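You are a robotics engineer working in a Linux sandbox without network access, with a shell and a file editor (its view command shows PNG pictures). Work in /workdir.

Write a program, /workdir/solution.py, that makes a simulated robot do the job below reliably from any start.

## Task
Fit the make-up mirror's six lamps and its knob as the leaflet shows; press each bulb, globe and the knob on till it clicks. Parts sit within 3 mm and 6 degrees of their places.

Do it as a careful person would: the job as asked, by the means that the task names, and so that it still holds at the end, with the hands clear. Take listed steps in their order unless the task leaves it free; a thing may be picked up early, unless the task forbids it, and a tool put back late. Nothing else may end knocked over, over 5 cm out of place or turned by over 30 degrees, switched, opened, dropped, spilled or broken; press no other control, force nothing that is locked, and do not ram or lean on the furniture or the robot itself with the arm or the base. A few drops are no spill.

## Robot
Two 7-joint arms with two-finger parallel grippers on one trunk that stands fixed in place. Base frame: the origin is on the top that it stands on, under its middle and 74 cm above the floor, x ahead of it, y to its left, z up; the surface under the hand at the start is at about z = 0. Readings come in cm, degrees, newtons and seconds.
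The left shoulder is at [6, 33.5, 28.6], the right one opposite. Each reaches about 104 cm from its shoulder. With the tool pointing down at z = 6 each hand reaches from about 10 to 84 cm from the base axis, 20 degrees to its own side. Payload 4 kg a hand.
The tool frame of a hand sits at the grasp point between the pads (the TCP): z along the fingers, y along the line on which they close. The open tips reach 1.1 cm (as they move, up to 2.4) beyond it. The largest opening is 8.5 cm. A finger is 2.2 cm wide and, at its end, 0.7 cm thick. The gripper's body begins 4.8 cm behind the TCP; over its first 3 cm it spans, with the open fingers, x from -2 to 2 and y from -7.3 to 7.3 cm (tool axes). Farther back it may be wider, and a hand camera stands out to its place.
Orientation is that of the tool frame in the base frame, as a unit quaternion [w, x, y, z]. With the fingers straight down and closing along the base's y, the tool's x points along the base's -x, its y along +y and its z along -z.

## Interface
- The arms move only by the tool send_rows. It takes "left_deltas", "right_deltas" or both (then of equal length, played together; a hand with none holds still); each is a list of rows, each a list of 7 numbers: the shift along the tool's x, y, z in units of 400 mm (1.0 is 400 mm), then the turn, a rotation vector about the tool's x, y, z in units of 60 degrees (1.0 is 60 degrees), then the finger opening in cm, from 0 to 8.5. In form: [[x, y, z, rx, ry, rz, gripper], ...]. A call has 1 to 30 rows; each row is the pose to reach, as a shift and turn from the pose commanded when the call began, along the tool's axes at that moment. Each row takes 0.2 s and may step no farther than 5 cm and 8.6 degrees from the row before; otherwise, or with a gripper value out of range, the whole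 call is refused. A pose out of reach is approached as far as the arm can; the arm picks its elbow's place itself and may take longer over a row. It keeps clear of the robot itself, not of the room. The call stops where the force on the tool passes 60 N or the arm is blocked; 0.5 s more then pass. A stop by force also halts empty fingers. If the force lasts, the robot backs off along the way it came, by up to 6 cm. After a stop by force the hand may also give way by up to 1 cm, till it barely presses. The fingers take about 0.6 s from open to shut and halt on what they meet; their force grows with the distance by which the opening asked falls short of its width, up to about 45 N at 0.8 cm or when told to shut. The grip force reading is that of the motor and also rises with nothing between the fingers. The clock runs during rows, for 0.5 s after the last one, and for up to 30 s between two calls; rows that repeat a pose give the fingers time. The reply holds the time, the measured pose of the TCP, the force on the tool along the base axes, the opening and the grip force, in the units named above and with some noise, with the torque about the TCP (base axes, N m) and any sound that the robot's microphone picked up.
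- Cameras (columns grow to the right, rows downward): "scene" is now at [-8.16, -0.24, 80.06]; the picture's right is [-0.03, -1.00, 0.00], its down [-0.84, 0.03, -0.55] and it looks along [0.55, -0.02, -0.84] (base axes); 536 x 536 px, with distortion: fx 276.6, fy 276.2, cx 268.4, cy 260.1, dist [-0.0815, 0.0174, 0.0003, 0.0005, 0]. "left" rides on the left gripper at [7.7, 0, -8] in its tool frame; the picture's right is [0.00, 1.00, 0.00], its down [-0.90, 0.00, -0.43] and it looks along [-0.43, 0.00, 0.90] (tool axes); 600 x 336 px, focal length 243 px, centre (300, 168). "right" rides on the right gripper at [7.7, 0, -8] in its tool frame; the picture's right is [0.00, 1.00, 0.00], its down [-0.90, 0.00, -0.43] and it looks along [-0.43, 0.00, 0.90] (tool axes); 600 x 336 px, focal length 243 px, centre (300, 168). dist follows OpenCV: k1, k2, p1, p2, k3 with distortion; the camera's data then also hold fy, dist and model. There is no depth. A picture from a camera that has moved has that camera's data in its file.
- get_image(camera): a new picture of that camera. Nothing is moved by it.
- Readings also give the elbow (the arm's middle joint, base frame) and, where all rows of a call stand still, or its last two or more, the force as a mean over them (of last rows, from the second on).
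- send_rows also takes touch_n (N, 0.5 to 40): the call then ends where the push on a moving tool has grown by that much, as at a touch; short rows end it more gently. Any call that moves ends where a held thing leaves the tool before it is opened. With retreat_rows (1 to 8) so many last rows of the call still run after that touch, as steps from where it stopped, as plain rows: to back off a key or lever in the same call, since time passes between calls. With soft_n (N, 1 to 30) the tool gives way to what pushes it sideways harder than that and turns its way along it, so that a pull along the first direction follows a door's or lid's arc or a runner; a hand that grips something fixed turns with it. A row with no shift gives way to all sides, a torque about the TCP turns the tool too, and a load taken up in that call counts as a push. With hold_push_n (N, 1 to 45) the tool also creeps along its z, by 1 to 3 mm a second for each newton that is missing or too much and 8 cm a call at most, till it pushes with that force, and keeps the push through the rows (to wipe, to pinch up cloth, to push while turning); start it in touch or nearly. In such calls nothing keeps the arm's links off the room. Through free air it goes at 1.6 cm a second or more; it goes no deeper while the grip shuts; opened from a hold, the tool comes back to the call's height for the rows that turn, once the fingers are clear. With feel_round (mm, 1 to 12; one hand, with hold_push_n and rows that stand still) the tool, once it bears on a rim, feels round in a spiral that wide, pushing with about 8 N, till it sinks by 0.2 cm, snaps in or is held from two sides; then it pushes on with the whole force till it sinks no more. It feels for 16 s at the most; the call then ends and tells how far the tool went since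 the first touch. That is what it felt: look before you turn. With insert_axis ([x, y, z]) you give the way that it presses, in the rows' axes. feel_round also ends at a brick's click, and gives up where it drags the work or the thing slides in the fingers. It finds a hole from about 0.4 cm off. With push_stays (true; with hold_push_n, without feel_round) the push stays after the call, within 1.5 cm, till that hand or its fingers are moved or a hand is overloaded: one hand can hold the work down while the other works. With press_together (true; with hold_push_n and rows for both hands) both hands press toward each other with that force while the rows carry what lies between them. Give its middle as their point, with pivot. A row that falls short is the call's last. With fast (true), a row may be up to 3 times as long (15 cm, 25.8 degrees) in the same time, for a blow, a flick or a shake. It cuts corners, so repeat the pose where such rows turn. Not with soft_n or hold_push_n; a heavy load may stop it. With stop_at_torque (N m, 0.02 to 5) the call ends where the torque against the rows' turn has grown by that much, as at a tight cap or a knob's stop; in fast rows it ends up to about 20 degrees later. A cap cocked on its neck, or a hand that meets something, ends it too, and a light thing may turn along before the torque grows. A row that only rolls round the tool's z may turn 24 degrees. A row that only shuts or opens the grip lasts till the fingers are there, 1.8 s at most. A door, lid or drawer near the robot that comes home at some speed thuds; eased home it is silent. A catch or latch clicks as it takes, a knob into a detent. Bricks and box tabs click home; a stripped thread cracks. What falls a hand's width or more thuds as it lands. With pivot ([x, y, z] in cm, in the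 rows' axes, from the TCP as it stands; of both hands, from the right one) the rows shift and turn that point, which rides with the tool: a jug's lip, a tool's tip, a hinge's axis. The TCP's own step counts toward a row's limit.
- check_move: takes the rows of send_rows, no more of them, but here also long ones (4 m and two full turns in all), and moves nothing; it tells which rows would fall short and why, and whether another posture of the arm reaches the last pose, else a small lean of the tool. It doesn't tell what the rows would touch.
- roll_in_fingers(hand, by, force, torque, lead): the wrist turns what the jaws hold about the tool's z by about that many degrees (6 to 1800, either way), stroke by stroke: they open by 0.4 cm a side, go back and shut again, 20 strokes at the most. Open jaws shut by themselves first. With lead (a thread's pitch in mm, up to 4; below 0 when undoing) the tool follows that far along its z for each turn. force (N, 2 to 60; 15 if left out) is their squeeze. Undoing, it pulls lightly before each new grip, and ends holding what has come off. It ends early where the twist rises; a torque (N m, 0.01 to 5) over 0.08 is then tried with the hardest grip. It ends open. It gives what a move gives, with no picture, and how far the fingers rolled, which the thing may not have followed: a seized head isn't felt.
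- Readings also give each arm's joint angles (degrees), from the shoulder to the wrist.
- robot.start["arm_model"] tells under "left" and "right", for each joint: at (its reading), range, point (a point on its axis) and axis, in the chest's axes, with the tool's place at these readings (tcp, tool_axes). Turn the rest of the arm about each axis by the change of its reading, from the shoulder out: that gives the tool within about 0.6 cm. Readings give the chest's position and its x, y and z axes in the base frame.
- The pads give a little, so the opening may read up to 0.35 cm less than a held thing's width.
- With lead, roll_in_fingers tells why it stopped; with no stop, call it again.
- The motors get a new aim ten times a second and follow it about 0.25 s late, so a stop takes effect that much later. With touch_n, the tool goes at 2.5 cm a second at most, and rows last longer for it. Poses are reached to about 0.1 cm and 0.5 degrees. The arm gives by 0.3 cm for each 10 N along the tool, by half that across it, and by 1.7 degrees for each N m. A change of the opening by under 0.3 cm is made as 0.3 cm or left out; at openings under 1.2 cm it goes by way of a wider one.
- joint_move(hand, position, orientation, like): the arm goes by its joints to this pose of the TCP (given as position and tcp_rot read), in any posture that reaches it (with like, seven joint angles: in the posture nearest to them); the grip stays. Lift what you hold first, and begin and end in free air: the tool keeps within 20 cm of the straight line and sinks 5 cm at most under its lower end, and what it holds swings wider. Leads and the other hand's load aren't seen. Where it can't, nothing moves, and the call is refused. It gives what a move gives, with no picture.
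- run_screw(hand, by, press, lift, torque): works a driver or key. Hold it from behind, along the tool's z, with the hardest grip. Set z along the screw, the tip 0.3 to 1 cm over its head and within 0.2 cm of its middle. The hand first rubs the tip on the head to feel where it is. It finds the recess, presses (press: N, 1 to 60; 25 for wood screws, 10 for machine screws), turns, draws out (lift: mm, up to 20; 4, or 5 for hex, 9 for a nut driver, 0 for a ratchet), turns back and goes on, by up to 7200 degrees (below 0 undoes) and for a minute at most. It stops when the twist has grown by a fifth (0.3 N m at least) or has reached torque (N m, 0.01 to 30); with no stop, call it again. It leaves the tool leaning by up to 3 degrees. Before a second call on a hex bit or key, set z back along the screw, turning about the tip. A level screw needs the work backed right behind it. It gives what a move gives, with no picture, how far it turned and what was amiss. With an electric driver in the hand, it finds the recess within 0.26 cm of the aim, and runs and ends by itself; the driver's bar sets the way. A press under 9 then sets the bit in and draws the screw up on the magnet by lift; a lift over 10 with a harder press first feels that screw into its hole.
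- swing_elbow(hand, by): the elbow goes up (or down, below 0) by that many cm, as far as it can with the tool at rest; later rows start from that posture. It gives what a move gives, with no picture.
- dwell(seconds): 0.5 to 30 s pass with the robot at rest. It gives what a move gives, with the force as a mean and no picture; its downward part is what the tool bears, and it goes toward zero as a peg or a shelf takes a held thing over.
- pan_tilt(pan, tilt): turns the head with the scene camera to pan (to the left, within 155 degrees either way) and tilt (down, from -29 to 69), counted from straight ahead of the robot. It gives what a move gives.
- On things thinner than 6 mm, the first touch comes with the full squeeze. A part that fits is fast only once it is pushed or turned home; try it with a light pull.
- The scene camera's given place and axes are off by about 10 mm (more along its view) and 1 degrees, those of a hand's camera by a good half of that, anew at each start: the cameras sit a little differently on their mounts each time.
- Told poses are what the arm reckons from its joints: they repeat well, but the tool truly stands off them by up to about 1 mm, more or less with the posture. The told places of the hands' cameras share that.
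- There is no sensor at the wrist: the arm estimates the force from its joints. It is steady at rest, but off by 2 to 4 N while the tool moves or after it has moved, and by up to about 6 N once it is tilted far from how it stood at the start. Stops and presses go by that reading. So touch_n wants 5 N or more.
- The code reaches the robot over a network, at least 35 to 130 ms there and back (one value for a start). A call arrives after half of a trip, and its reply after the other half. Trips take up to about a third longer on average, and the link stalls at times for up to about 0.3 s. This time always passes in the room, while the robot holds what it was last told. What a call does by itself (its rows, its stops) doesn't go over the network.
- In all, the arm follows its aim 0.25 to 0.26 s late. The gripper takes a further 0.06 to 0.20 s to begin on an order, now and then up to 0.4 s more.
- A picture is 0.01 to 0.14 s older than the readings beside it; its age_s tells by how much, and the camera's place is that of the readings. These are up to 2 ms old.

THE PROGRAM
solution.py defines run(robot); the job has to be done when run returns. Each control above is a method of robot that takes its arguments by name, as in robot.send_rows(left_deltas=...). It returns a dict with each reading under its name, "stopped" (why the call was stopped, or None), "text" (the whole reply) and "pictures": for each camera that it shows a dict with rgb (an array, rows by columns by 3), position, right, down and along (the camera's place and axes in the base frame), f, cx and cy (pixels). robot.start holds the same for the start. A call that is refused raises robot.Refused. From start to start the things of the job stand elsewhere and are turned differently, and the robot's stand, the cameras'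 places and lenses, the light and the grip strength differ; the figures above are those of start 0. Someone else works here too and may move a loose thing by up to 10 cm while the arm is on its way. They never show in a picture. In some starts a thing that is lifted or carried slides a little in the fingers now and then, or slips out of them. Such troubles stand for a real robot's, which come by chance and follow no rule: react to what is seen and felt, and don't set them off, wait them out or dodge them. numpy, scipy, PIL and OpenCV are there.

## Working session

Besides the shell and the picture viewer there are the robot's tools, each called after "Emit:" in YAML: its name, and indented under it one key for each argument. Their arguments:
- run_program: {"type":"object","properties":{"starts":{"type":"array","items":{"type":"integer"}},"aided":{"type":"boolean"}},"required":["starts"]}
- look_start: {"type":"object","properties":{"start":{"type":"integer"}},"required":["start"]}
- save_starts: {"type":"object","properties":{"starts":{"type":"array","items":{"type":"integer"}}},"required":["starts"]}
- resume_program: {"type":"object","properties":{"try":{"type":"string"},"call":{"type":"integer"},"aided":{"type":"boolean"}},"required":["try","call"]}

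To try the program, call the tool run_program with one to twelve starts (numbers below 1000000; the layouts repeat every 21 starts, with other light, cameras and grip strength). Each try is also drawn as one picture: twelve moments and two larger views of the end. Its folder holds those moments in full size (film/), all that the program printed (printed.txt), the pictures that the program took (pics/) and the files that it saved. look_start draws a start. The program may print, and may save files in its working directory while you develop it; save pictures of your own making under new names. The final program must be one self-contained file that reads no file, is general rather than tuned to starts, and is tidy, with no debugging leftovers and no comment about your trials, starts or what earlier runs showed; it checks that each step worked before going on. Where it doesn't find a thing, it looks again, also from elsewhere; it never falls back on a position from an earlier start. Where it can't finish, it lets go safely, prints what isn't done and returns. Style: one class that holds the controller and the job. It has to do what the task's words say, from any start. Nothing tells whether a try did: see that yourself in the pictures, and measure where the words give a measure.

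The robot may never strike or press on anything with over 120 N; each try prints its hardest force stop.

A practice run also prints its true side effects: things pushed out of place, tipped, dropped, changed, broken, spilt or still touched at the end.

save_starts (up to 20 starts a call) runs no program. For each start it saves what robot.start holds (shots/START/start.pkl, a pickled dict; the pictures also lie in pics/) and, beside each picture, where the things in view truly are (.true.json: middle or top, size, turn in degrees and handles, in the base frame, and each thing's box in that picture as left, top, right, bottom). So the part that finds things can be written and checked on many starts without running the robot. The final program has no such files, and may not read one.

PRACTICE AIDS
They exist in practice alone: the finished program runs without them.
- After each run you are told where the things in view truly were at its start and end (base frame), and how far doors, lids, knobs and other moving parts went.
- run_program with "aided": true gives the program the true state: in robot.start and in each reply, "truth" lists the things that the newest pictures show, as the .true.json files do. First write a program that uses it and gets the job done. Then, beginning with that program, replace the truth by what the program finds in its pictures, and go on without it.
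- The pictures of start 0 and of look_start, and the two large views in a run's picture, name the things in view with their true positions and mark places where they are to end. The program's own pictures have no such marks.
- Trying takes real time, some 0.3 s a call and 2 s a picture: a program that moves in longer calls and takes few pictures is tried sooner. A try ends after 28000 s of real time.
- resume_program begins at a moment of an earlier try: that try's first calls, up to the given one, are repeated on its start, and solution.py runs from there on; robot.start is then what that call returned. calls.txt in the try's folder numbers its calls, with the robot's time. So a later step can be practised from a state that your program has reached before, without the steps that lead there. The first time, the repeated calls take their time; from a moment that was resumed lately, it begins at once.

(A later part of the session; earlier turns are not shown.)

View /workdir/runs/018_start31/film.png

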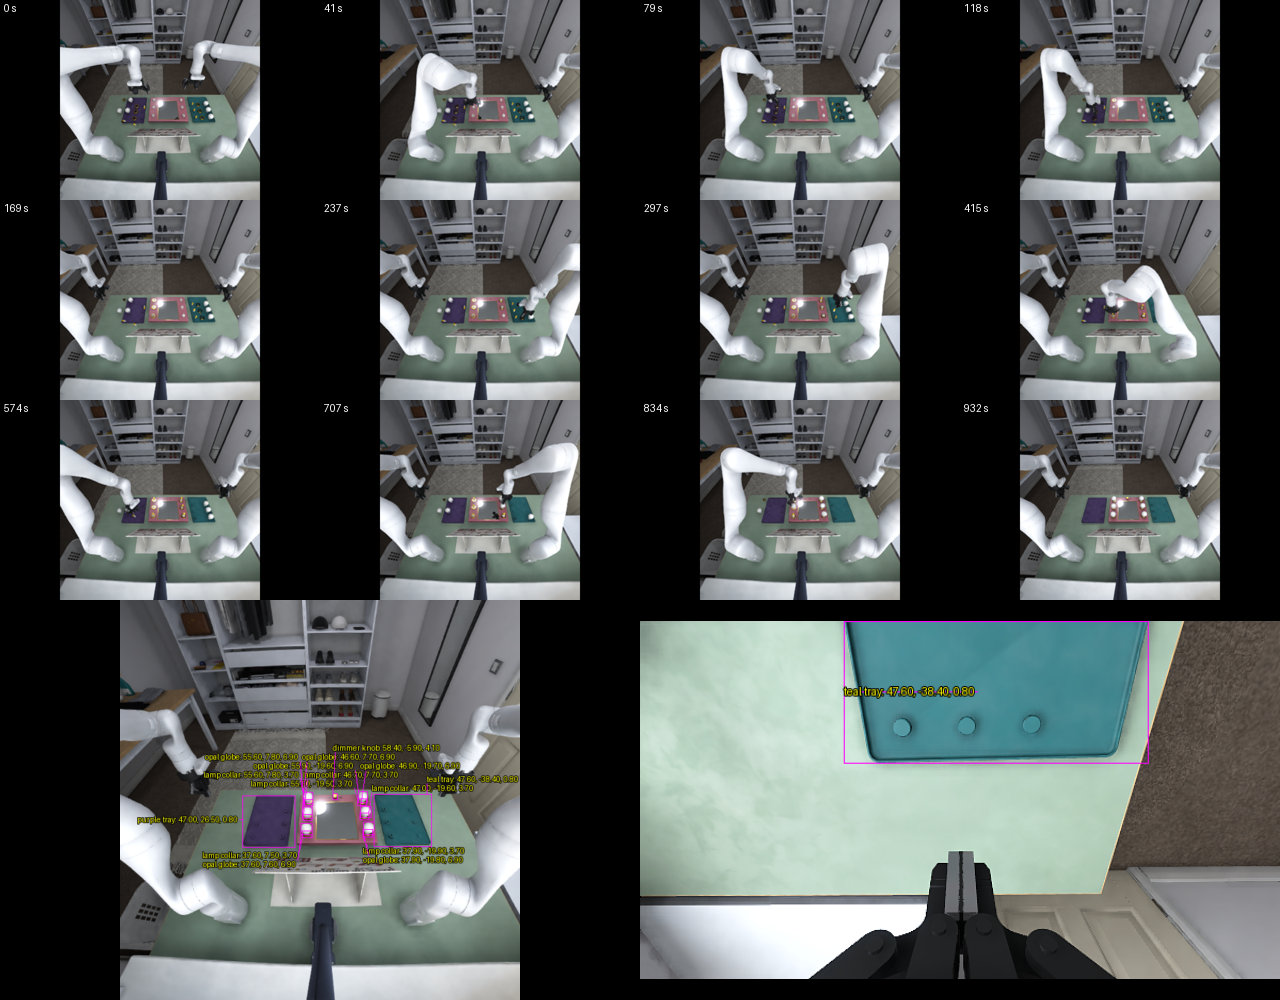

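```bash
cd /workdir && wc -l src/core.py && sed -n 1,420p src/core.py
```

```text
1104 src/core.py
"""Fits the six lamps and the knob of the make-up mirror, in the leaflet's order.

Lengths are in cm and angles in degrees. Poses are 4 x 4 matrices in the base frame. A part's
frame lies in the middle of its foot, with z along its axis and x along a bulb's blade.
"""
from itertools import product
from types import SimpleNamespace as Record

import cv2
import numpy as np
from numpy.linalg import inv, norm
from scipy import ndimage
from scipy.optimize import least_squares, linear_sum_assignment
from scipy.spatial.transform import Rotation


# ---------------------------------------------------------------- geometry

def shift(x=0.0, y=0.0, z=0.0):
    pose = np.eye(4)
    pose[:3, 3] = x, y, z
    return pose


def turn(x=0.0, y=0.0, z=0.0):
    """The turn by a rotation vector."""
    pose = np.eye(4)
    pose[:3, :3] = Rotation.from_rotvec([x, y, z], degrees=True).as_matrix()
    return pose


def downward(x, y, z, yaw):
    """A tool pose with the fingers straight down."""
    return shift(x, y, z) @ turn(z=yaw) @ turn(y=180)


def rotation_vector(pose):
    return Rotation.from_matrix(pose[:3, :3]).as_rotvec(degrees=True)


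def apply(pose, points):
    return np.asarray(points) @ pose[:3, :3].T + pose[:3, 3]


def unit(vector):
    return vector / max(norm(vector), 1e-9)


def angle(a, b):
    """The angle between two unit vectors."""
    return np.degrees(np.arccos(np.clip(a @ b, -1, 1)))


def lattice(xs, ys, zs):
    return np.array(list(product(xs, ys, zs)), float)


def rings(*levels):
    """Points of a solid of revolution, given as (height, radius) pairs."""
    around = np.linspace(0, 2 * np.pi, 36, endpoint=False)
    return np.concatenate([np.c_[r * np.cos(around), r * np.sin(around), z + 0 * around] for z, r in levels])


def solid(top, half_x=0.0, half_y=0.0, radius=0.0, dome=0.0):
    """An obstacle: a column under the pose `top`, its plan a rounded rectangle."""
    return inv(top), half_x, half_y, radius, dome


def distance(points, solids):
    """How far each point is from the nearest obstacle; below zero inside one."""
    def corner(a, b):
        return np.hypot(np.maximum(a, 0), np.maximum(b, 0)) + np.minimum(np.maximum(a, b), 0)

    nearest = np.full(points.shape[:-1], np.inf)
    for frame, half_x, half_y, radius, dome in solids:
        local = apply(frame, points)
        beside = corner(abs(local[..., 0]) - half_x, abs(local[..., 1]) - half_y) - radius
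        nearest = np.minimum(nearest, corner(beside, local[..., 2]) - dome)
    return nearest


# ---------------------------------------------------------------- the robot and the things of the job

SIDE = {'left': 1, 'right': -1}
OTHER = {'left': 'right', 'right': 'left'}
UP = np.array([0.0, 0.0, 1.0])

# waist: where the pads hold a part, above its foot. entry, home: the foot's height over the table
# where the part meets its seat and where it is fitted. The kinds stand in the leaflet's order.
KINDS = {
    'collar': Record(count=6, height=1.0, radius=2.2, waist=0.8, entry=5.2, home=3.2),
    'bulb': Record(count=6, height=3.9, radius=0.78, waist=2.85, entry=5.2, home=4.3),
    'globe': Record(count=6, height=5.45, radius=2.4, waist=3.1, entry=5.2, home=4.2),
    'knob': Record(count=1, height=1.8, radius=1.3, waist=1.3, entry=4.4, home=3.2),
}
BLADE_THICKNESS = 0.45
FRAME_TOP, SOCKET_TOP, TRAY_FLOOR, TRAY_RIM = 3.2, 5.2, 0.5, 1.1
SOCKETS = lattice([-9, 0, 9], [13.7, -13.7], [0])
SPINDLE = np.array([11.55, 0, 0])
# Where a blade is tried in its slot, the likeliest first: along the slot, across it, and turned.
PECKS = sorted(product((0, 0.12, -0.12), (0, 0.22, -0.22), range(-30, 31, 10)),
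               key=lambda peck: norm(np.divide(peck, (0.11, 0.2, 20))))

BALL = rings(*[(3.1 + 2.4 * np.sin(a), 2.4 * np.cos(a)) for a in np.radians(np.arange(-50, 90, 8))])
NECK = rings((0, 1.5), (1.4, 1.5))
GLASS = rings((1.7, 0.75), (3.6, 0.75), (3.85, 0.65), (3.95, 0.45))
BASE = np.r_[rings((0.9, 0.8), (1.7, 0.8)), lattice([-0.5, 0.5], [-0.22, 0.22], [0])]
BODIES = {'collar': rings((0, 2.2), (1, 2.2)), 'bulb': np.r_[GLASS, BASE], 'globe': np.r_[BALL, NECK],
          'knob': rings((0, 1.3), (1.8, 1.3))}

# What a thing looks like: convex pieces as (colour, +1 or -1 for a hole, depth of a wall, points).
STANDING = {
    'collar': [('brass', 1, 0.85, rings((0.9, 2.2), (1.05, 2.05))), ('brass', -1, 0.85, rings((0.9, 1.36)))],
    'bulb': [('yellow', 1, 0, GLASS)],
    'globe': [('white', 1, 0, BALL), ('white', 1, 0, NECK)],
    'knob': [('brass', 1, 1.6, rings((1.65, 1.3), (1.8, 1.15)))],
}
TOPPLED = {
    'collar': [('brass', 1, 0, BODIES['collar'])] + [('brass', -1, 0, rings((z, 1.36))) for z in (0.1, 0.9)],
    'bulb': [('yellow', 1, 0, GLASS), ('white', 1, 0, BASE)],
    'globe': STANDING['globe'],
    'knob': [('brass', 1, 0, BODIES['knob'])],
}
MIRROR = [('pink', 1, 0, lattice([-14, 14], [-18, 18], [0, FRAME_TOP]))]
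TRAY = [('tray', 1, 0, np.concatenate([rings((0.3, 0.9), (1, 0.9)) + corner
                                       for corner in lattice([-14, 14], [-9.5, 9.5], [0])]))]
LEAFLET_CORNER = [('table', -1, 0, np.r_[lattice([0, -6], [-5, 5], [0]), lattice([-6], [-5, 5], [8.2])])]
# For a first guess from above: the kind, its tilt, and the height, radius and width of its ring or spot.
RESTS = [('collar', 0, 1.0, 1.8, 0.4), ('bulb', 0, 3.4, 0, 0.6), ('globe', 0, 3.1, 0, 1.6), ('knob', 0, 1.8, 0, 0.9),
         ('bulb', 90, 0.8, 0, 0.6)]
FALLS = [('collar', 20, 1.5, 1.8, 0.4), ('collar', 50, 2.0, 0, 1.6), ('collar', 80, 2.2, 0, 1.2),
         ('bulb', 70, 1.5, 0, 0.6), ('bulb', 110, 1.0, 0, 0.6), ('knob', 90, 1.3, 0, 0.9),
         ('globe', 80, 2.4, 0, 1.6), ('globe', 125, 2.4, 0, 1.6)]
# The ways in which a fit may move a thing, each as a shift and a turn.
FREE = np.diag([1.0, 1, 1, 30, 30, 30])
SLIDE, SLIDE_AND_TURN = FREE[:2], FREE[[0, 1, 5]]


def fingertip(opening):
    """How far the fingertips reach beyond the TCP."""
    return float(np.interp(opening, [0, 1.6, 4.4, 6.5, 8.5], [2.38, 2.42, 2.17, 1.75, 1.06]))


def finger_pieces(opening):
    """Points on the convex pieces of both fingers, in the tool frame."""
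    tip, half = fingertip(opening), opening / 2
    pad = lattice(np.linspace(-1.1, 1.1, 5), [half, half + 0.38, half + 0.75], [tip, tip - 1.8, tip - 3.6])
    joint = lattice([-1.4, 0, 1.4], [half, half + 1.5], [tip - 3.7])
    bend = lattice([-1.4, 0, 1.4], [half + 3.2], [tip - 4.5])
    knuckle = lattice([-2, 0, 2], np.linspace(half + 0.5, 6.9, 4), [-5.3])
    return [piece * [1, side, 1] for piece in (pad, np.r_[joint, bend], np.r_[bend, knuckle]) for side in (1, -1)]


def hand_points(opening):
    """Points on the fingers, the camera and the wrist, in the tool frame."""
    wrist = rings((-8, 4), (-13, 5), (-19, 5), (-25, 5.5), (-31, 6))[::3]
    return np.concatenate(finger_pieces(opening) + [lattice([5.5, 7.7, 9.2], [-1.5, 0, 1.5], [-7]), wrist])


def stands(pose):
    return pose[2, 2] > 0.99


def heading(pose):
    """Where a toppled part's top points."""
    return np.degrees(np.arctan2(pose[1, 2], pose[0, 2]))


def middle(kind, pose):
    return apply(pose, UP * KINDS[kind].height / 2)


def part_solid(kind, pose):
    spec = KINDS[kind]
    if pose[2, 2] < 0.7:
        top = middle(kind, pose) + UP * spec.radius
        return solid(shift(*top) @ turn(z=heading(pose)), spec.height / 2, spec.radius)
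    if kind == 'globe':
        return solid(pose @ shift(z=spec.height - spec.radius), dome=spec.radius)
    return solid(pose @ shift(z=spec.height), radius=spec.radius)


def awkwardness(kind, pose):
    """How unhandy a part is when left so. A bulb is best lying with its blade on edge."""
    tilt = angle(pose[:3, 2], UP)
    if kind == 'bulb':
        return 0.3 * abs(tilt - 90) + 10 * abs(pose[2, 1])
    if kind == 'collar':
        return 0.5 * min(tilt, 180 - tilt)
    return min(tilt, 16 + abs(tilt - 80) / 4)


# ---------------------------------------------------------------- pictures

def colour_maps(rgb):
    """For each colour of the job a map from 0 to 1, white-balanced on the table."""
    def ramp(value, low, high):
        return np.clip((value - low) / (high - low), 0, 1)

    image = cv2.GaussianBlur(rgb.astype(np.float32), (0, 0), 0.7) + 8
    chroma, light = np.log(image[..., ::2] / image[..., 1:2]), image.max(2)
    cast = chroma - np.float32([-0.12, -0.10])
    table = (norm(cast, axis=2) < 0.09) & (chroma.sum(2) < -0.12) & (light > 90) & (light < 240)
    if table.mean() > 0.03:
        chroma -= np.median(cast[table], axis=0)
    red, blue = chroma[..., 0], chroma[..., 1]
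    green, tint, lit = -(red + blue) / 2, abs(red - blue) / 2, ramp(light, 50, 80)
    yellow = ramp(-blue, 0.22, 0.5) * ramp(red, -0.25, -0.1)
    glint = ramp(image[..., :2].min(2), 235, 255) * ramp(red, -0.06, -0.03)
    return {
        'yellow': yellow,
        'brass': np.maximum(yellow, glint),
        'white': ramp(abs(green), 0.09, 0.03) * ramp(tint, 0.14, 0.07) * lit,
        'table': ramp(green, 0.03, 0.08) * ramp(tint, 0.12, 0.06) * lit,
        'tray': np.maximum(ramp(blue, 0.1, 0.35), ramp(-red, 0.2, 0.45) * ramp(blue, -0.2, -0.1)),
        'pink': ramp(red, 0.08, 0.22) * ramp(abs(blue - 0.09), 0.2, 0.12),
    }


def project(view, points, camera=None):
    local = apply(inv(view.camera if camera is None else camera), points)
    return local[..., :2] / np.maximum(local[..., 2:], 0.5) * view.focal + view.centre


def sample(image, pixels):
    return cv2.remap(image, pixels.astype(np.float32), None, cv2.INTER_LINEAR)


def hide(view, points):
    """Leaves what lies behind these points out of all further matching."""
    points = points[apply(inv(view.camera), points)[:, 2] > 1]
    if len(points):
        hull = cv2.convexHull(project(view, points).round().astype(np.int32))
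        cv2.fillConvexPoly(view.free, hull, 0)
        cv2.polylines(view.free, [hull], True, 0, 3)


def find_slots(view):
    """The pixels of dark spots that have white all around them."""
    grey = view.rgb.min(2).astype(np.float32)
    filled = cv2.morphologyEx(grey, cv2.MORPH_CLOSE, cv2.getStructuringElement(cv2.MORPH_ELLIPSE, (17, 17)))
    labels, _ = ndimage.label(np.pad(((grey < 0.7 * filled) & (filled > 100))[4:-4, 4:-4], 4))
    slots = []
    for label, box in enumerate(ndimage.find_objects(labels), 1):
        box = tuple(slice(span.start - 4, span.stop + 4) for span in box)
        spot = labels[box] == label
        if not 8 <= spot.sum() <= 600:
            continue
        wide = ndimage.binary_dilation(spot, iterations=2)
        rim = view.rgb[box][ndimage.binary_dilation(wide) & ~wide] + 1.0
        white = np.median(rim.min(1))
        if np.percentile(rim.min(1) / rim.max(1), 25) > 0.78 and np.percentile(rim.min(1), 15) > 0.65 * white:
            depth = (white - grey[box]) / max(white - grey[box][spot].min(), 1)
            row, column = ndimage.center_of_mass(np.clip(depth / 0.7 - 0.15, 0, 1) * wide + 1e-6)
            slots.append([column + box[1].start, row + box[0].start])
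    return np.reshape(slots, (-1, 2))


def on_level(view, pixels, height):
    """The points at this height that the pixels show."""
    rays = np.c_[(pixels - view.centre) / view.focal, np.ones(len(pixels))] @ view.camera[:3, :3].T
    return view.camera[:3, 3] + rays * (height - view.camera[2, 3]) / rays[:, 2:]


def outlines(views, shape, pose):
    """Per view and piece: its map, points on the outline, their normals and the pixels per cm."""
    for view in views:
        depth, drawn = apply(inv(view.camera), pose[:3, 3])[2], []
        if depth < 4:
            continue
        for colour, sign, wall, points in shape:
            points = apply(pose, points)
            pixels = project(view, points)
            hull = cv2.convexHull(pixels.astype(np.float32), returnPoints=False)[:, 0]
            hull = np.r_[hull, hull[0]]
            edges = np.diff(pixels[hull], axis=0)
            lengths = norm(edges, axis=1) + 1e-9
            at = np.interp(np.linspace(0.01, 0.99, 40) * lengths.sum(), np.r_[0, lengths.cumsum()], range(len(hull)))
            k = at.astype(int)
            points = points[hull[k]] + (at - k)[:, None] * (points[hull[k + 1]] - points[hull[k]])
            outward = edges[:, ::-1] * [1, -1] / lengths[:, None]
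            drawn.append(Record(colour=colour, sign=sign, wall=wall, points=points, normals=sign * outward[k],
                                sides=outward, reach=(outward * pixels[hull[:-1]]).sum(1)))
        for piece in drawn:
            pixels = project(view, piece.points)
            shown = ((project(view, piece.points - piece.wall * pose[:3, 2]) - pixels) * piece.normals).sum(1) < 1
            for other in drawn:
                if other is not piece and (other.colour, other.sign) == (piece.colour, piece.sign):
                    shown &= ((pixels + piece.normals) @ other.sides.T > other.reach).any(1) == (piece.sign > 0)
            if shown.any():
                yield view, view.maps[piece.colour], piece.points[shown], piece.normals[shown], view.focal / depth


def contrast(views, shape, pose, offsets=np.zeros((1, 3)), gap=0.25):
    """For each offset of the pose: how well the colour ends at the outline, up to 1."""
    total, seen = np.zeros(len(offsets)), np.zeros(len(offsets))
    for view, colour, points, normals, scale in outlines(views, shape, pose):
        pixels, step = project(view, points + offsets[:, None]), normals * max(gap * scale, 1.5)
        free = sample(view.free, pixels - step) * sample(view.free, pixels + step)
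        total += (free * (sample(colour, pixels - step) - sample(colour, pixels + step))).sum(1)
        seen += free.sum(1)
    return total / np.maximum(seen, 18 * min(len(views), 2))


def refine(views, shape, pose, moves, gap=0.25, steps=4):
    """Brings the outline onto the colour's edge by robust least squares, using only these moves."""
    for _ in range(steps):
        pivot = apply(pose, shape[0][3].mean(0))
        slopes, misses, weights = [np.zeros((0, len(moves) + 1))], [np.zeros(0)], [np.zeros(0)]
        for view, colour, points, normals, scale in outlines(views, shape, pose):
            pixels, along = project(view, points), np.linspace(-1, 1, 13) * max(1.2 * gap * scale, 3)
            lines = pixels + along[:, None, None] * normals
            fall = np.clip(-np.diff(sample(colour, lines), axis=0), 0, 1) * sample(view.free, lines).min(0)
            misses.append((along[1:] + along[:-1]) / 2 @ fall ** 2 / ((fall ** 2).sum(0) + 1e-9))
            weights.append(np.minimum(fall.sum(0), 1) ** 2)
            moved = points + (moves[:, None, :3] + np.cross(np.radians(moves[:, None, 3:]), points - pivot)) / 100
            slopes.append(np.c_[100 * ((project(view, moved) - pixels) * normals).sum(2).T, np.ones(len(points))])
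        slopes, misses, weights = map(np.concatenate, (slopes, misses, weights))
        trust = weights
        for _ in range(4):
            step = np.linalg.solve(slopes.T * trust @ slopes + 4 * np.eye(len(moves) + 1), slopes.T * trust @ misses)
            trust = weights / (1 + ((slopes @ step - misses) / (3 * gap)) ** 2)
        step = step[:-1] @ moves
        pose = shift(*pivot + step[:3]) @ turn(*step[3:]) @ shift(*-pivot) @ pose
    return pose, contrast(views, shape, pose, gap=gap)[0]


def locate(views, shape, poses, reach, moves, gap=0.25, lifts=(0,)):
    """The best fit that starts from one of the poses, shifted within reach, and its contrast."""
    steps = np.linspace(-reach, reach, 2 * int(np.ceil(reach / gap)) + 1)
    offsets = lattice(steps, steps, lifts)
    scores = [contrast(views, shape, pose, offsets, gap) - 0.02 * norm(offsets, axis=1) / reach for pose in poses]
    which, where = np.unravel_index(np.argmax(scores), np.shape(scores))
    return refine(views, shape, shift(*offsets[where]) @ poses[which], moves, gap)


def find_spots(views, floor, colour, height, radius, width):
    """Points of a grid on the floor, a quarter of a cm apart, over which a ring or spot shows."""
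    total = seen = 0
    for view in views:
        pixels = project(view, floor + UP * height)
        free = sample(view.free, pixels)
        total, seen = total + free * sample(view.maps[colour], pixels), seen + free
    span = np.hypot(*np.mgrid[-20:21, -20:21]) / 4
    inner, around = np.exp(-((span - radius) / width) ** 2), np.exp(-(span / (radius + 2.5 * width)) ** 2)
    match = cv2.filter2D(total / np.maximum(seen, 1), -1, inner / inner.sum() - 0.7 * around / around.sum())
    peaks = (match == ndimage.maximum_filter(match, 5)) & (match > 0.18)
    return floor[peaks][np.argsort(-match[peaks])[:20]]


def guess_parts(views, floor, attitudes):
    """For each attitude and each spot of its colour, the part that fits best there."""
    for attitude in attitudes:
        kind, tilt, *looks = attitude
        shape, lying = (TOPPLED if tilt else STANDING)[kind], turn(y=tilt)
        centre = apply(lying, shape[0][3]).mean(0)
        lying = shift(-centre[0], 0, -apply(lying, BODIES[kind])[:, 2].min()) @ lying
        yaws = range(0, 360, 15 if kind == 'bulb' else 30) if tilt else [0]
        for spot in find_spots(views, floor, shape[0][0], *looks):
            poses = [shift(*spot) @ turn(z=yaw) @ lying for yaw in yaws]
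            if attitude in RESTS:
                pose, score = locate(views, shape, poses, 0.5, SLIDE_AND_TURN if tilt else SLIDE)
            else:
                pose, _ = locate(views, shape, poses, 1.0, FREE, 0.4, (0, 0.6, 1.2))
                pose, score = refine(views, shape, pose, FREE)
                pose = shift(*pose[:3, 3]) @ turn(z=heading(pose)) @ turn(y=angle(pose[:3, 2], UP))
            doubt = 0.1 * (attitude in FALLS) + 0.15 * (kind == 'knob')
            yield Record(kind=kind, pose=pose, shape=shape, score=score - doubt)


# ---------------------------------------------------------------- the controller and the job

class MirrorFitter:
    """Drives both arms through the job. A step that goes wrong raises RuntimeError."""

    def __init__(self, robot):
        self.robot = robot
        self.reading = robot.start
        self.aim = {hand: self.tool(hand) for hand in SIDE}
        self.opening = {hand: 8.5 for hand in SIDE}
        self.mount = {hand: np.eye(4) for hand in SIDE}
        self.held = {hand: None for hand in SIDE}
        self.clicks = 0
        self.mirror = None
        self.trays = {}
        self.leaflet = {}
        self.parts = []
        self.fitted = {kind: set() for kind in KINDS}
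        self.tallest = TRAY_FLOOR + KINDS['globe'].height
        self.failed = []
        self.unsure = list(SIDE)

    # ------------------------------------------------------------ arms

    def tool(self, hand):
        w, x, y, z = self.reading[hand + '_tcp_rot']
        pose = shift(*self.reading[hand + '_position'])
        pose[:3, :3] = Rotation.from_quat([x, y, z, w]).as_matrix()
        return pose

    def width(self, hand):
        return self.reading[hand + '_gripper_width']

    def force(self, hand):
        return np.array(self.reading[hand + '_wrist_force'])

    def shoulder(self, hand):
        return np.add(self.robot.start['arm_model'][hand]['point'][1], self.robot.start['chest position'])

    def posture(self, hand, pose):
        """With the elbow up: the stretch from shoulder to wrist, the wrist's bend and its roll."""
        model = self.robot.start['arm_model'][hand]
        joints, axes, tool = np.array(model['point']), np.array(model['axis']), np.array(model['tool_axes'])
        upper, fore = norm(joints[3] - joints[1]), norm(joints[5] - joints[3])
        span = pose[:3, 3] - norm(model['tcp'] - joints[5]) * pose[:3, 2] - self.shoulder(hand)
        stretch, out = norm(span), unit(span)
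        along = (upper ** 2 - fore ** 2 + stretch ** 2) / (2 * stretch)
        forearm = unit(span - along * out - np.sqrt(max(upper ** 2 - along ** 2, 0)) * unit(UP - out[2] * out))
        hinge = np.cross(forearm, pose[:3, 2]) @ pose[:3, :2]
        roll = np.degrees(np.arctan2(*hinge) - np.arctan2(*tool[:2] @ axes[5])) + self.roll(hand, model['at'])
```

```bash
cd /workdir && sed -n 420,800p src/core.py
```

```text
        roll = np.degrees(np.arctan2(*hinge) - np.arctan2(*tool[:2] @ axes[5])) + self.roll(hand, model['at'])
        return stretch, angle(forearm, pose[:3, 2]), (roll + 180) % 360 - 180

    def roll(self, hand, joint_angles=None):
        """The last joint's angle, counted about the tool's z."""
        model = self.robot.start['arm_model'][hand]
        joint_angles = self.reading[hand + '_joint angles'] if joint_angles is None else joint_angles
        return joint_angles[6] * np.sign(np.dot(model['axis'][6], model['tool_axes'][2]))

    def strain(self, hand, pose):
        """0 for an easy pose, rising toward the arm's limits, and infinite past them."""
        stretch, bend, roll = self.posture(hand, pose)
        near = np.array([(stretch - 65) / 6.5, (32 - stretch) / 6, (28 - bend) / 14, (bend - 95) / 15,
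                         (abs(roll) - 135) / 28]).clip(0)
        return np.inf if near.max() > 1 else 4 * near @ near

    def send(self, hand, poses, **options):
        """Plays one row per pose. Tells whether they all ran."""
        start, rows = self.aim[hand], []
        for pose in poses:
            delta = inv(start) @ pose
            rows.append([*map(float, np.r_[delta[:3, 3] / 40, rotation_vector(delta) / 60, self.opening[hand]])])
        self.reading = self.robot.send_rows(**{hand + '_deltas': rows}, **options)
        self.clicks += self.reading['text'].count('snap')
        self.aim[hand] = poses[-1]
        if self.reading['stopped'] and 'touch_n' in options:
            way = unit(poses[-1][:3, 3] - start[:3, 3])
            self.aim[hand] = shift(*way * (way @ (self.tool(hand) - start)[:3, 3])) @ start
        elif self.reading['stopped'] or 'feel_round' in options:
            self.aim[hand] = self.tool(hand)
        part = self.held[hand]
        if part and self.width(hand) < part.width - min(0.35, part.width / 2):
            self.held[hand] = None
            raise RuntimeError(f'the {part.kind} slipped out of the {hand} hand')
        return not self.reading['stopped']

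    def line(self, hand, start, goal, roll, step):
        """Poses on a straight way, turning the way round that the wrist's range allows."""
        tilt = angle(start[:3, 2], goal[:3, 2])
        swing = tilt * unit(np.cross(start[:3, 2], goal[:3, 2]))
        twist = rotation_vector(inv(turn(*swing) @ start) @ goal)[2]
        if abs(twist) > 2:
            twist += 360 * round((self.posture(hand, goal)[2] - roll - twist) / 360)
        way = (goal - start)[:3, 3]
        count = int(np.ceil(max(norm(way) / step, np.hypot(twist, tilt) / 8, 1)))
        poses = [turn(*swing * k / count) @ start @ turn(z=twist * k / count) for k in range(1, count + 1)]
        for k, pose in enumerate(poses, 1):
            pose[:3, 3] = start[:3, 3] + way * k / count
        return poses, roll + twist

    def move(self, hand, *goals):
        """Goes through free air by way of the goals, and makes sure that the last is reached."""
        for _ in range(3):
            poses, start, roll = [], self.aim[hand], self.roll(hand)
            for goal in goals:
                leg, roll = self.line(hand, start, goal, roll, 4.0)
                poses, start = poses + poses[-1:] + leg, goal
            for first in range(0, len(poses), 20):
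                if not self.send(hand, poses[first:first + 20]):
                    raise RuntimeError(f'the {hand} arm was stopped: {self.reading["stopped"]}')
            miss = inv(start) @ self.tool(hand)
            if norm(miss[:3, 3]) < 0.3 and norm(rotation_vector(miss)) < 1.5:
                self.aim[hand] = start @ shift(*0.3 * miss[:3, 3]) @ turn(*0.3 * rotation_vector(miss))
                return
            self.aim[hand], goals = self.tool(hand), goals[-1:]
        raise RuntimeError(f'the {hand} arm fell short of its goal')

    def feel(self, hand, goal, step=0.5, touch=7):
        """Goes slowly toward the goal. Tells whether it touched something on the way."""
        poses, _ = self.line(hand, self.aim[hand], goal, self.roll(hand), step)
        for first in range(0, len(poses), 30):
            if not self.send(hand, poses[first:first + 30], touch_n=touch):
                return True
        return False

    def grip(self, hand, opening):
        self.opening[hand] = opening
        self.send(hand, [self.aim[hand]] * 2)

    def let_go(self, hand):
        part, self.held[hand] = self.held[hand], None
        self.grip(hand, part.width + 1.3)

    def raised(self, hand, pose):
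        """The pose, lifted until the hand and what it holds pass over everything."""
        points, part = hand_points(self.opening[hand]), self.held[hand]
        if part:
            points = np.r_[points, apply(part.grip, BODIES[part.kind])]
        return shift(z=max(0, self.tallest + 1.4 - apply(pose, points)[:, 2].min())) @ pose

    def travel(self, hand, goal, opening=None):
        """Goes up, over and to the raised goal; beside the leaflet it only slides along x."""
        if opening is not None:
            self.opening[hand] = opening
        start, goal = self.raised(hand, self.aim[hand]), self.raised(hand, goal)
        out, back = (shift(max(0, 35 - pose[0, 3])) @ pose for pose in (start, goal))
        stops = [start, out, back] if norm((goal - start)[:2, 3]) > 3 or norm(goal - start) > 3 else [start]
        self.move(hand, *[a for a, b in zip(stops, stops[1:] + [goal]) if norm(a - b) > 0.01], goal)

    def parking_place(self, hand):
        return downward(44, 48 * SIDE[hand], 24, 90 * SIDE[hand])

    def parked(self, hand):
        return norm(self.aim[hand] - self.parking_place(hand)) < 1

    def park(self, hand):
        """Takes the hand out of the other's way, with the elbow up."""
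        if not self.parked(hand):
            self.travel(hand, self.parking_place(hand))
            if abs(self.reading[hand + '_joint angles'][2]) > 25:
                self.reading = self.robot.swing_elbow(hand=hand, by=25)

    # ------------------------------------------------------------ finding things

    def look(self, hand):
        picture = self.robot.get_image(camera=hand)['pictures'][hand]
        told = shift(*picture['position'])
        told[:3, :3] = Rotation.from_matrix(np.c_[picture['right'], picture['down'], picture['along']]).as_matrix()
        view = Record(rgb=picture['rgb'], maps=colour_maps(picture['rgb']), told=told, camera=told @ self.mount[hand],
                      focal=picture['f'], centre=np.array([picture['cx'], picture['cy']]),
                      free=np.ones(picture['rgb'].shape[:2], np.float32))
        for piece in finger_pieces(self.width(hand)):
            hide(view, apply(self.tool(hand), piece))
        return view

    def look_from(self, hand, x, y, z, yaw, tilt=0):
        """Takes a picture from a place in the mirror's frame; y and yaw count toward the hand's side."""
        self.travel(hand, self.mirror @ downward(x, y * SIDE[hand], z, yaw * SIDE[hand]) @ turn(y=tilt))
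        return self.look(hand)

    def find_mirror(self, hand):
        """Finds the pink frame in front of the robot, from more places if need be."""
        views = []
        for x, y, yaw in ((44, 0, 180), (46, 8, 90), (46, 2, 270), (50, 14, 180)):
            self.travel(hand, downward(x, y * SIDE[hand], 28, yaw * SIDE[hand]) @ turn(y=10))
            views.append(self.look(hand))
            pose, _ = locate(views, MIRROR, [shift(47) @ turn(z=k) for k in (-12, 0, 12)], 18, SLIDE_AND_TURN, 1.5)
            pose, score = locate(views, MIRROR, [pose], 3, SLIDE_AND_TURN, 1.5)
            if score > 0.6:
                self.mirror = pose
                return
        raise RuntimeError('the mirror was not found')

    def calibrate(self, hand):
        """Finds how the camera sits on its mount, and the mirror's exact place, from the sockets' slots."""
        sightings = []
        places = ((0, 8, 22, 180), (0, 8, 14, 270), (-4, 14, 12, 180), (0, 17, 12, 90), (0, 14, 24, 90),
                  (0, 11, 12, 250), (4, 12, 13, 160), (0, 14, 14, 110))
        for count, place in enumerate(places, 1):
            view = self.look_from(hand, *place)
            pixels = find_slots(view)
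            for socket in SOCKETS + UP * SOCKET_TOP:
                gaps = norm(on_level(view, pixels, SOCKET_TOP) - apply(self.mirror, socket), axis=1)
                if (gaps < 2.5).any():
                    sightings.append((view, socket, pixels[gaps.argmin()]))
            if count < 5:
                continue

            def poses(x):
                return shift(*x[:3]) @ turn(*x[3:6]), self.mirror @ shift(*x[6:8]) @ turn(z=x[8])

            def misses(x):
                mount, mirror = poses(x)
                return np.concatenate([0.2 * x[:6]] + [project(view, apply(mirror, socket), view.told @ mount) - pixel
                                                       for view, socket, pixel in sightings])

            fit = least_squares(misses, np.zeros(9), loss='soft_l1', f_scale=0.4)
            fit = least_squares(misses, fit.x, loss='cauchy', f_scale=0.4)
            if (norm(fit.fun[6:].reshape(-1, 2), axis=1) < 0.8).sum() >= max(13, 0.7 * len(sightings)):
                self.mount[hand], self.mirror = poses(fit.x)
                return
        raise RuntimeError(f'the {hand} camera did not see the sockets well enough')

    def take_stock(self):
        """Surveys the sides that may have changed, and searches more widely while a part is missing."""
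        while self.unsure:
            self.survey(self.unsure[-1])
            self.unsure.pop()
        for hand in SIDE:
            if any(len(self.loose(kind)) + len(self.fitted[kind]) < spec.count for kind, spec in KINDS.items()):
                self.survey(hand, thorough=True)

    def loose(self, kind):
        return sorted((part for part in self.parts if part.kind == kind), key=lambda part: -part.score)

    def survey(self, hand, thorough=False):
        """Looks over the hand's side of the table and lists the loose parts on it anew."""
        self.park(OTHER[hand])
        side = SIDE[hand]
        places = [(-4, 49, 24, 90, 10), (-4, 38, 24, 90, 10), (-4, 27, 24, 90, 10), (-8, 20, 24, 90, 10)]
        if thorough:
            places += [(x, y, 22, 180, 15) for x, y in ((-8, 8), (6, 8), (6, 26), (6, 46), (-11, 46), (-11, 26))]
        views = [self.look_from(hand, *place) for place in places]
        tray, score = locate(views, TRAY, [self.mirror @ shift(y=32.5 * side)], 10, SLIDE_AND_TURN, 1)
        if score > 0.5:
            self.trays[hand], _ = locate(views, TRAY, [tray], 1, SLIDE_AND_TURN)
        if hand not in self.leaflet:
            corner = self.mirror @ shift(-20, 17 * side)
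            seen, score = locate(views, LEAFLET_CORNER, [corner], 12, SLIDE_AND_TURN, 0.8)
            self.leaflet[hand] = seen if score > 0.25 else corner
        self.parts = [part for part in self.parts if side * (part.pose - self.mirror)[1, 3] < 0]
        wedge = np.concatenate([lattice([-x], side * np.arange(-30, 6, 5), [0, 1.37 * x]) for x in range(24)])
        for view in views:
            for socket in SOCKETS:
                hide(view, apply(self.mirror, socket + rings((FRAME_TOP, 1.2), (SOCKET_TOP, 1.2))))
            for kind in KINDS:
                for seat in self.fitted[kind]:
                    hide(view, apply(self.seat(kind, seat), BODIES[kind]))
            hide(view, apply(self.leaflet[hand], wedge))
        if thorough:
            self.search(views, np.arange(-14, 14, 0.25), side * np.arange(-2, 18, 0.25), FRAME_TOP)
        for view in views:
            hide(view, apply(self.mirror, lattice(range(-14, 15, 4), range(-18, 19, 4), [0, FRAME_TOP])))
        self.search(views, np.arange(-38, 24, 0.25), side * np.arange(0, 64, 0.25), 0)

    def search(self, views, xs, ys, level):
        """Adds the loose parts that the views show in an area: first the plain cases, then the rest."""
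        area = apply(self.mirror, lattice(xs, ys, [0])).reshape(len(xs), len(ys), 3)
        area[..., 2] = np.maximum(self.floor(area), level)
        for attitudes, enough in ((RESTS, 0.8), (RESTS + FALLS, 0.5)):
            for part in sorted(guess_parts(views, area, attitudes), key=lambda part: -part.score):
                room = distance(middle(part.kind, part.pose), [part_solid(p.kind, p.pose) for p in self.parts])
                if room > 0.1 and min(part.score, contrast(views, part.shape, part.pose)[0]) > enough:
                    if part.kind == 'bulb' and stands(part.pose):
                        # It stands in a holder, whose slot runs along the tray.
                        tray = self.trays.get(self.nearer(part), self.mirror)
                        part.pose = shift(*part.pose[:3, 3] + 0.1 * UP) @ turn(*rotation_vector(tray))
                    self.parts.append(part)
                    for view in views:
                        hide(view, apply(part.pose, BODIES[part.kind]))

    def floor(self, points):
        """The height of the table or tray under the points."""
        height = np.zeros(np.shape(points)[:-1])
        for tray in self.trays.values():
            height[(abs(apply(inv(tray), points)[..., :2]) < [15, 10.5]).all(-1)] = TRAY_FLOOR
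        return height

    def seat(self, kind, seat):
        """The pose of a part that is fitted."""
        place = SPINDLE if kind == 'knob' else SOCKETS[seat]
        return self.mirror @ shift(*place + UP * KINDS[kind].home) @ turn(z=90)

    def obstacles(self, but=None):
        """All that the hand must keep clear of, the table first."""
        solids = [solid(shift(z=-0.4), 200, 200), solid(self.mirror @ shift(z=FRAME_TOP - 0.4), 14, 18)]
        solids += [solid(self.mirror @ shift(*socket + UP * SOCKET_TOP), radius=1.2) for socket in SOCKETS]
        solids += [solid(shift(*self.shoulder(hand) + 8 * UP), radius=7) for hand in SIDE]
        for hand, tray in self.trays.items():
            solids += [solid(tray @ shift(14.75 * k, 0, TRAY_RIM - 0.05), 0.25, 10.5) for k in (1, -1)]
            solids += [solid(tray @ shift(0, 10.25 * k, TRAY_RIM - 0.05), 15, 0.25) for k in (1, -1)]
            for x in (-10.5, -3, 4.5):
                solids.append(solid(tray @ shift(x, -7.2 * SIDE[hand], 1.5), radius=1.1))
                solids.append(solid(tray @ shift(x, 6.4 * SIDE[hand], TRAY_RIM - 0.05), radius=0.85))
        for hand, corner in self.leaflet.items():
            solids.append(solid(corner @ shift(-9.65, -6 * SIDE[hand], 13.25) @ turn(y=54) @ shift(z=0.5), 16.5, 11.5))
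        solids += [part_solid(kind, self.seat(kind, seat)) for kind in KINDS for seat in self.fitted[kind]]
        return solids + [part_solid(part.kind, part.pose) for part in self.parts if part is not but]

    # ------------------------------------------------------------ taking and putting down

    def grasps(self, part):
        """Ways to take a part. A direct one leads on to its seat; after any other it is put down again."""
        spec, floor, found = KINDS[part.kind], apply(part.pose, BODIES[part.kind])[:, 2].min(), []

        def offer(along, yaw, width, cost, direct, pitches=(0,), leans=(0,), asides=(0,), spares=(0.7, 0.35)):
            for pitch, lean, aside, hold, spare in product(pitches, leans, asides, (0.22, 0.65), spares):
                pose = downward(*apply(part.pose, UP * along), yaw) @ turn(y=pitch) @ turn(x=lean) @ shift(aside)
                lowest = pose[2, 3] - 1.1 * abs(pose[2, 0]) - (width / 2 + spare + 0.4) * abs(pose[2, 1])
                depth = min(1.0, (floor + hold - lowest) / pose[2, 2])
                if depth < 0.1 or depth == 1 and hold > 0.5:
                    continue
                extra = 0.1 * abs(pitch) + 0.3 * abs(lean) + 2 * abs(aside) + 4 * (0.7 - spare) + 12 * max(0, 0.55 - depth)
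                if part.kind != 'bulb':
                    extra += (angle(pose[:3, 2], -part.pose[:3, 2]) / 30) ** 2
                found.append(Record(pose=pose @ shift(z=depth - fingertip(width)), opening=width + 2 * spare,
                                    width=width, direct=direct, cost=cost + extra))

        pitches, across = range(-54, 55, 9), 2 * spec.radius
        if stands(part.pose):
            for yaw in range(0, 360, 15):
                cost = 2 * (part.kind == 'bulb' and yaw % 180 != 90)
                offer(spec.waist, rotation_vector(part.pose)[2] + yaw, across, cost, True, (0, -18, 18))
        elif part.kind != 'bulb':
            for yaw in (0, 180):
                offer(spec.waist, heading(part.pose) + yaw, across, 8, False, pitches, (0, -10, 10), (0, -0.5, 0.5))
        else:
            if abs(part.pose[2, 2]) < 0.1:
                offer(-0.5, heading(part.pose), BLADE_THICKNESS, 0, True, leans=(0, -10, 10), spares=(0.7, 0.45))
            for yaw, along, width in ((0, 1.8, across), (0, 3.0, across), (90, spec.height / 2, spec.height)):
                for half_turn in (0, 180):
                    offer(along, heading(part.pose) + yaw + half_turn, width, 12 + 2 * (yaw > 0), False,
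                          pitches, (0, -8, 8), (0, -0.6, 0.6), (0.35,))
        return found

    def nearer(self, part):
        return 'left' if part.pose[1, 3] > self.mirror[1, 3] else 'right'

    def choose(self, hand, options, obstacles):
        """The option with the best mix of room for the hand, ease for the arm and its own cost, or None."""
        for option in options:
            option.cost += (self.strain(hand, option.pose) + self.strain(hand, shift(z=9) @ option.pose)
                            + 0.004 * abs(self.posture(hand, option.pose)[2] - self.roll(hand)))
        options = [option for option in options if option.cost < np.inf]
        if options:
            bodies = {(opening, width): np.concatenate([hand_points(opening)] + finger_pieces(width)[:2])
                      for opening, width in {(option.opening, option.width) for option in options}}
            points = np.array([apply(option.pose, bodies[option.opening, option.width]) for option in options])
            for option, room in zip(options, distance(points, obstacles).min(1)):
                option.cost += 15 * max(0, 0.5 - room) + 25 * (room < 0.05) if room > -0.2 else np.inf
        return min((option for option in options if option.cost < np.inf), key=lambda o: o.cost, default=None)

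    def plan_grasp(self, hand, part):
        """The best grasp that is unlike those that have failed, or None."""
        options = self.grasps(part)
        for option in options:
            option.cost += sum(12 * np.exp(-2 * norm(option.pose - pose) ** 2) for pose in self.failed)
        return self.choose(hand, options, self.obstacles(but=part))

    def sight(self, hand, part):
        """The part's pose, measured anew from where the hand stands, or None where it isn't seen."""
        view, top = self.look(hand), apply(part.pose, BODIES[part.kind])[:, 2].max()
        for other in self.parts:
            points = apply(other.pose, BODIES[other.kind])
            if points[:, 2].max() > top + 0.5:
                hide(view, points)
        pose, score = locate([view], part.shape, [part.pose], 0.75, SLIDE if stands(part.pose) else SLIDE_AND_TURN)
        return pose if score > 0.35 else None

    def pick(self, hand, part, grasp):
        """Takes a part, watching it on the way down. Tells whether the grasp is a direct one."""
        self.park(OTHER[hand])
        try:
            self.travel(hand, grasp.pose, grasp.opening)
            seen = self.sight(hand, part)
            if seen is None:
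                raise RuntimeError(f'the {part.kind} is not where it was')
            part.pose = seen
            grasp = self.plan_grasp(hand, part) or grasp
            self.travel(hand, grasp.pose, grasp.opening)
            self.reach_down(hand, part, grasp)
            self.close_on(hand, part, grasp)
        except RuntimeError:
            self.failed.append(grasp.pose)
            raise
        self.move(hand, self.raised(hand, self.aim[hand]))
        return grasp.direct

    def reach_down(self, hand, part, grasp):
        """Lowers the open fingers beside the part, with a last look from just above it."""
        over = apply(part.pose, BODIES[part.kind])[:, 2].max() + 0.7 - apply(grasp.pose, UP * fingertip(grasp.width))[2]
        if self.feel(hand, shift(z=over) @ grasp.pose):
            raise RuntimeError(f'something is in the way of the {part.kind}')
        pose, seen = grasp.pose, self.sight(hand, part)
        if seen is not None:
            pose, part.pose = seen @ inv(part.pose) @ pose, seen
            self.move(hand, shift(z=over) @ pose)
        if self.feel(hand, pose, step=0.35) and self.aim[hand][2, 3] > pose[2, 3] + 0.2:
            raise RuntimeError(f'the fingers did not get down beside the {part.kind}')
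        seen = self.sight(hand, part)
        if seen is not None and norm(middle(part.kind, seen) - middle(part.kind, part.pose)) > 0.5:
            raise RuntimeError(f'the {part.kind} has moved')

    def close_on(self, hand, part, grasp):
        """Shuts the fingers and checks by their width that they hold the part."""
        pinch = grasp.width == BLADE_THICKNESS
        self.grip(hand, max(0, grasp.width - 0.9))
        for _ in range(6):
            if pinch and self.width(hand) > 0.8:
                self.roll_bulb(hand, part, grasp.opening)
        if abs(self.width(hand) - grasp.width + 0.03) > 0.25:
            self.grip(hand, grasp.opening)
            raise RuntimeError(f'the fingers did not close properly on the {part.kind}')
        part.width, part.grip = self.width(hand), inv(self.tool(hand)) @ part.pose
        if pinch:
            part.grip = shift(*part.grip[:3, 3]) @ turn(y=-90)
        part.grip[1, 3] -= middle(part.kind, part.grip)[1]
        self.parts = [other for other in self.parts if other is not part]
        self.held[hand] = part

    def roll_bulb(self, hand, part, opening):
```

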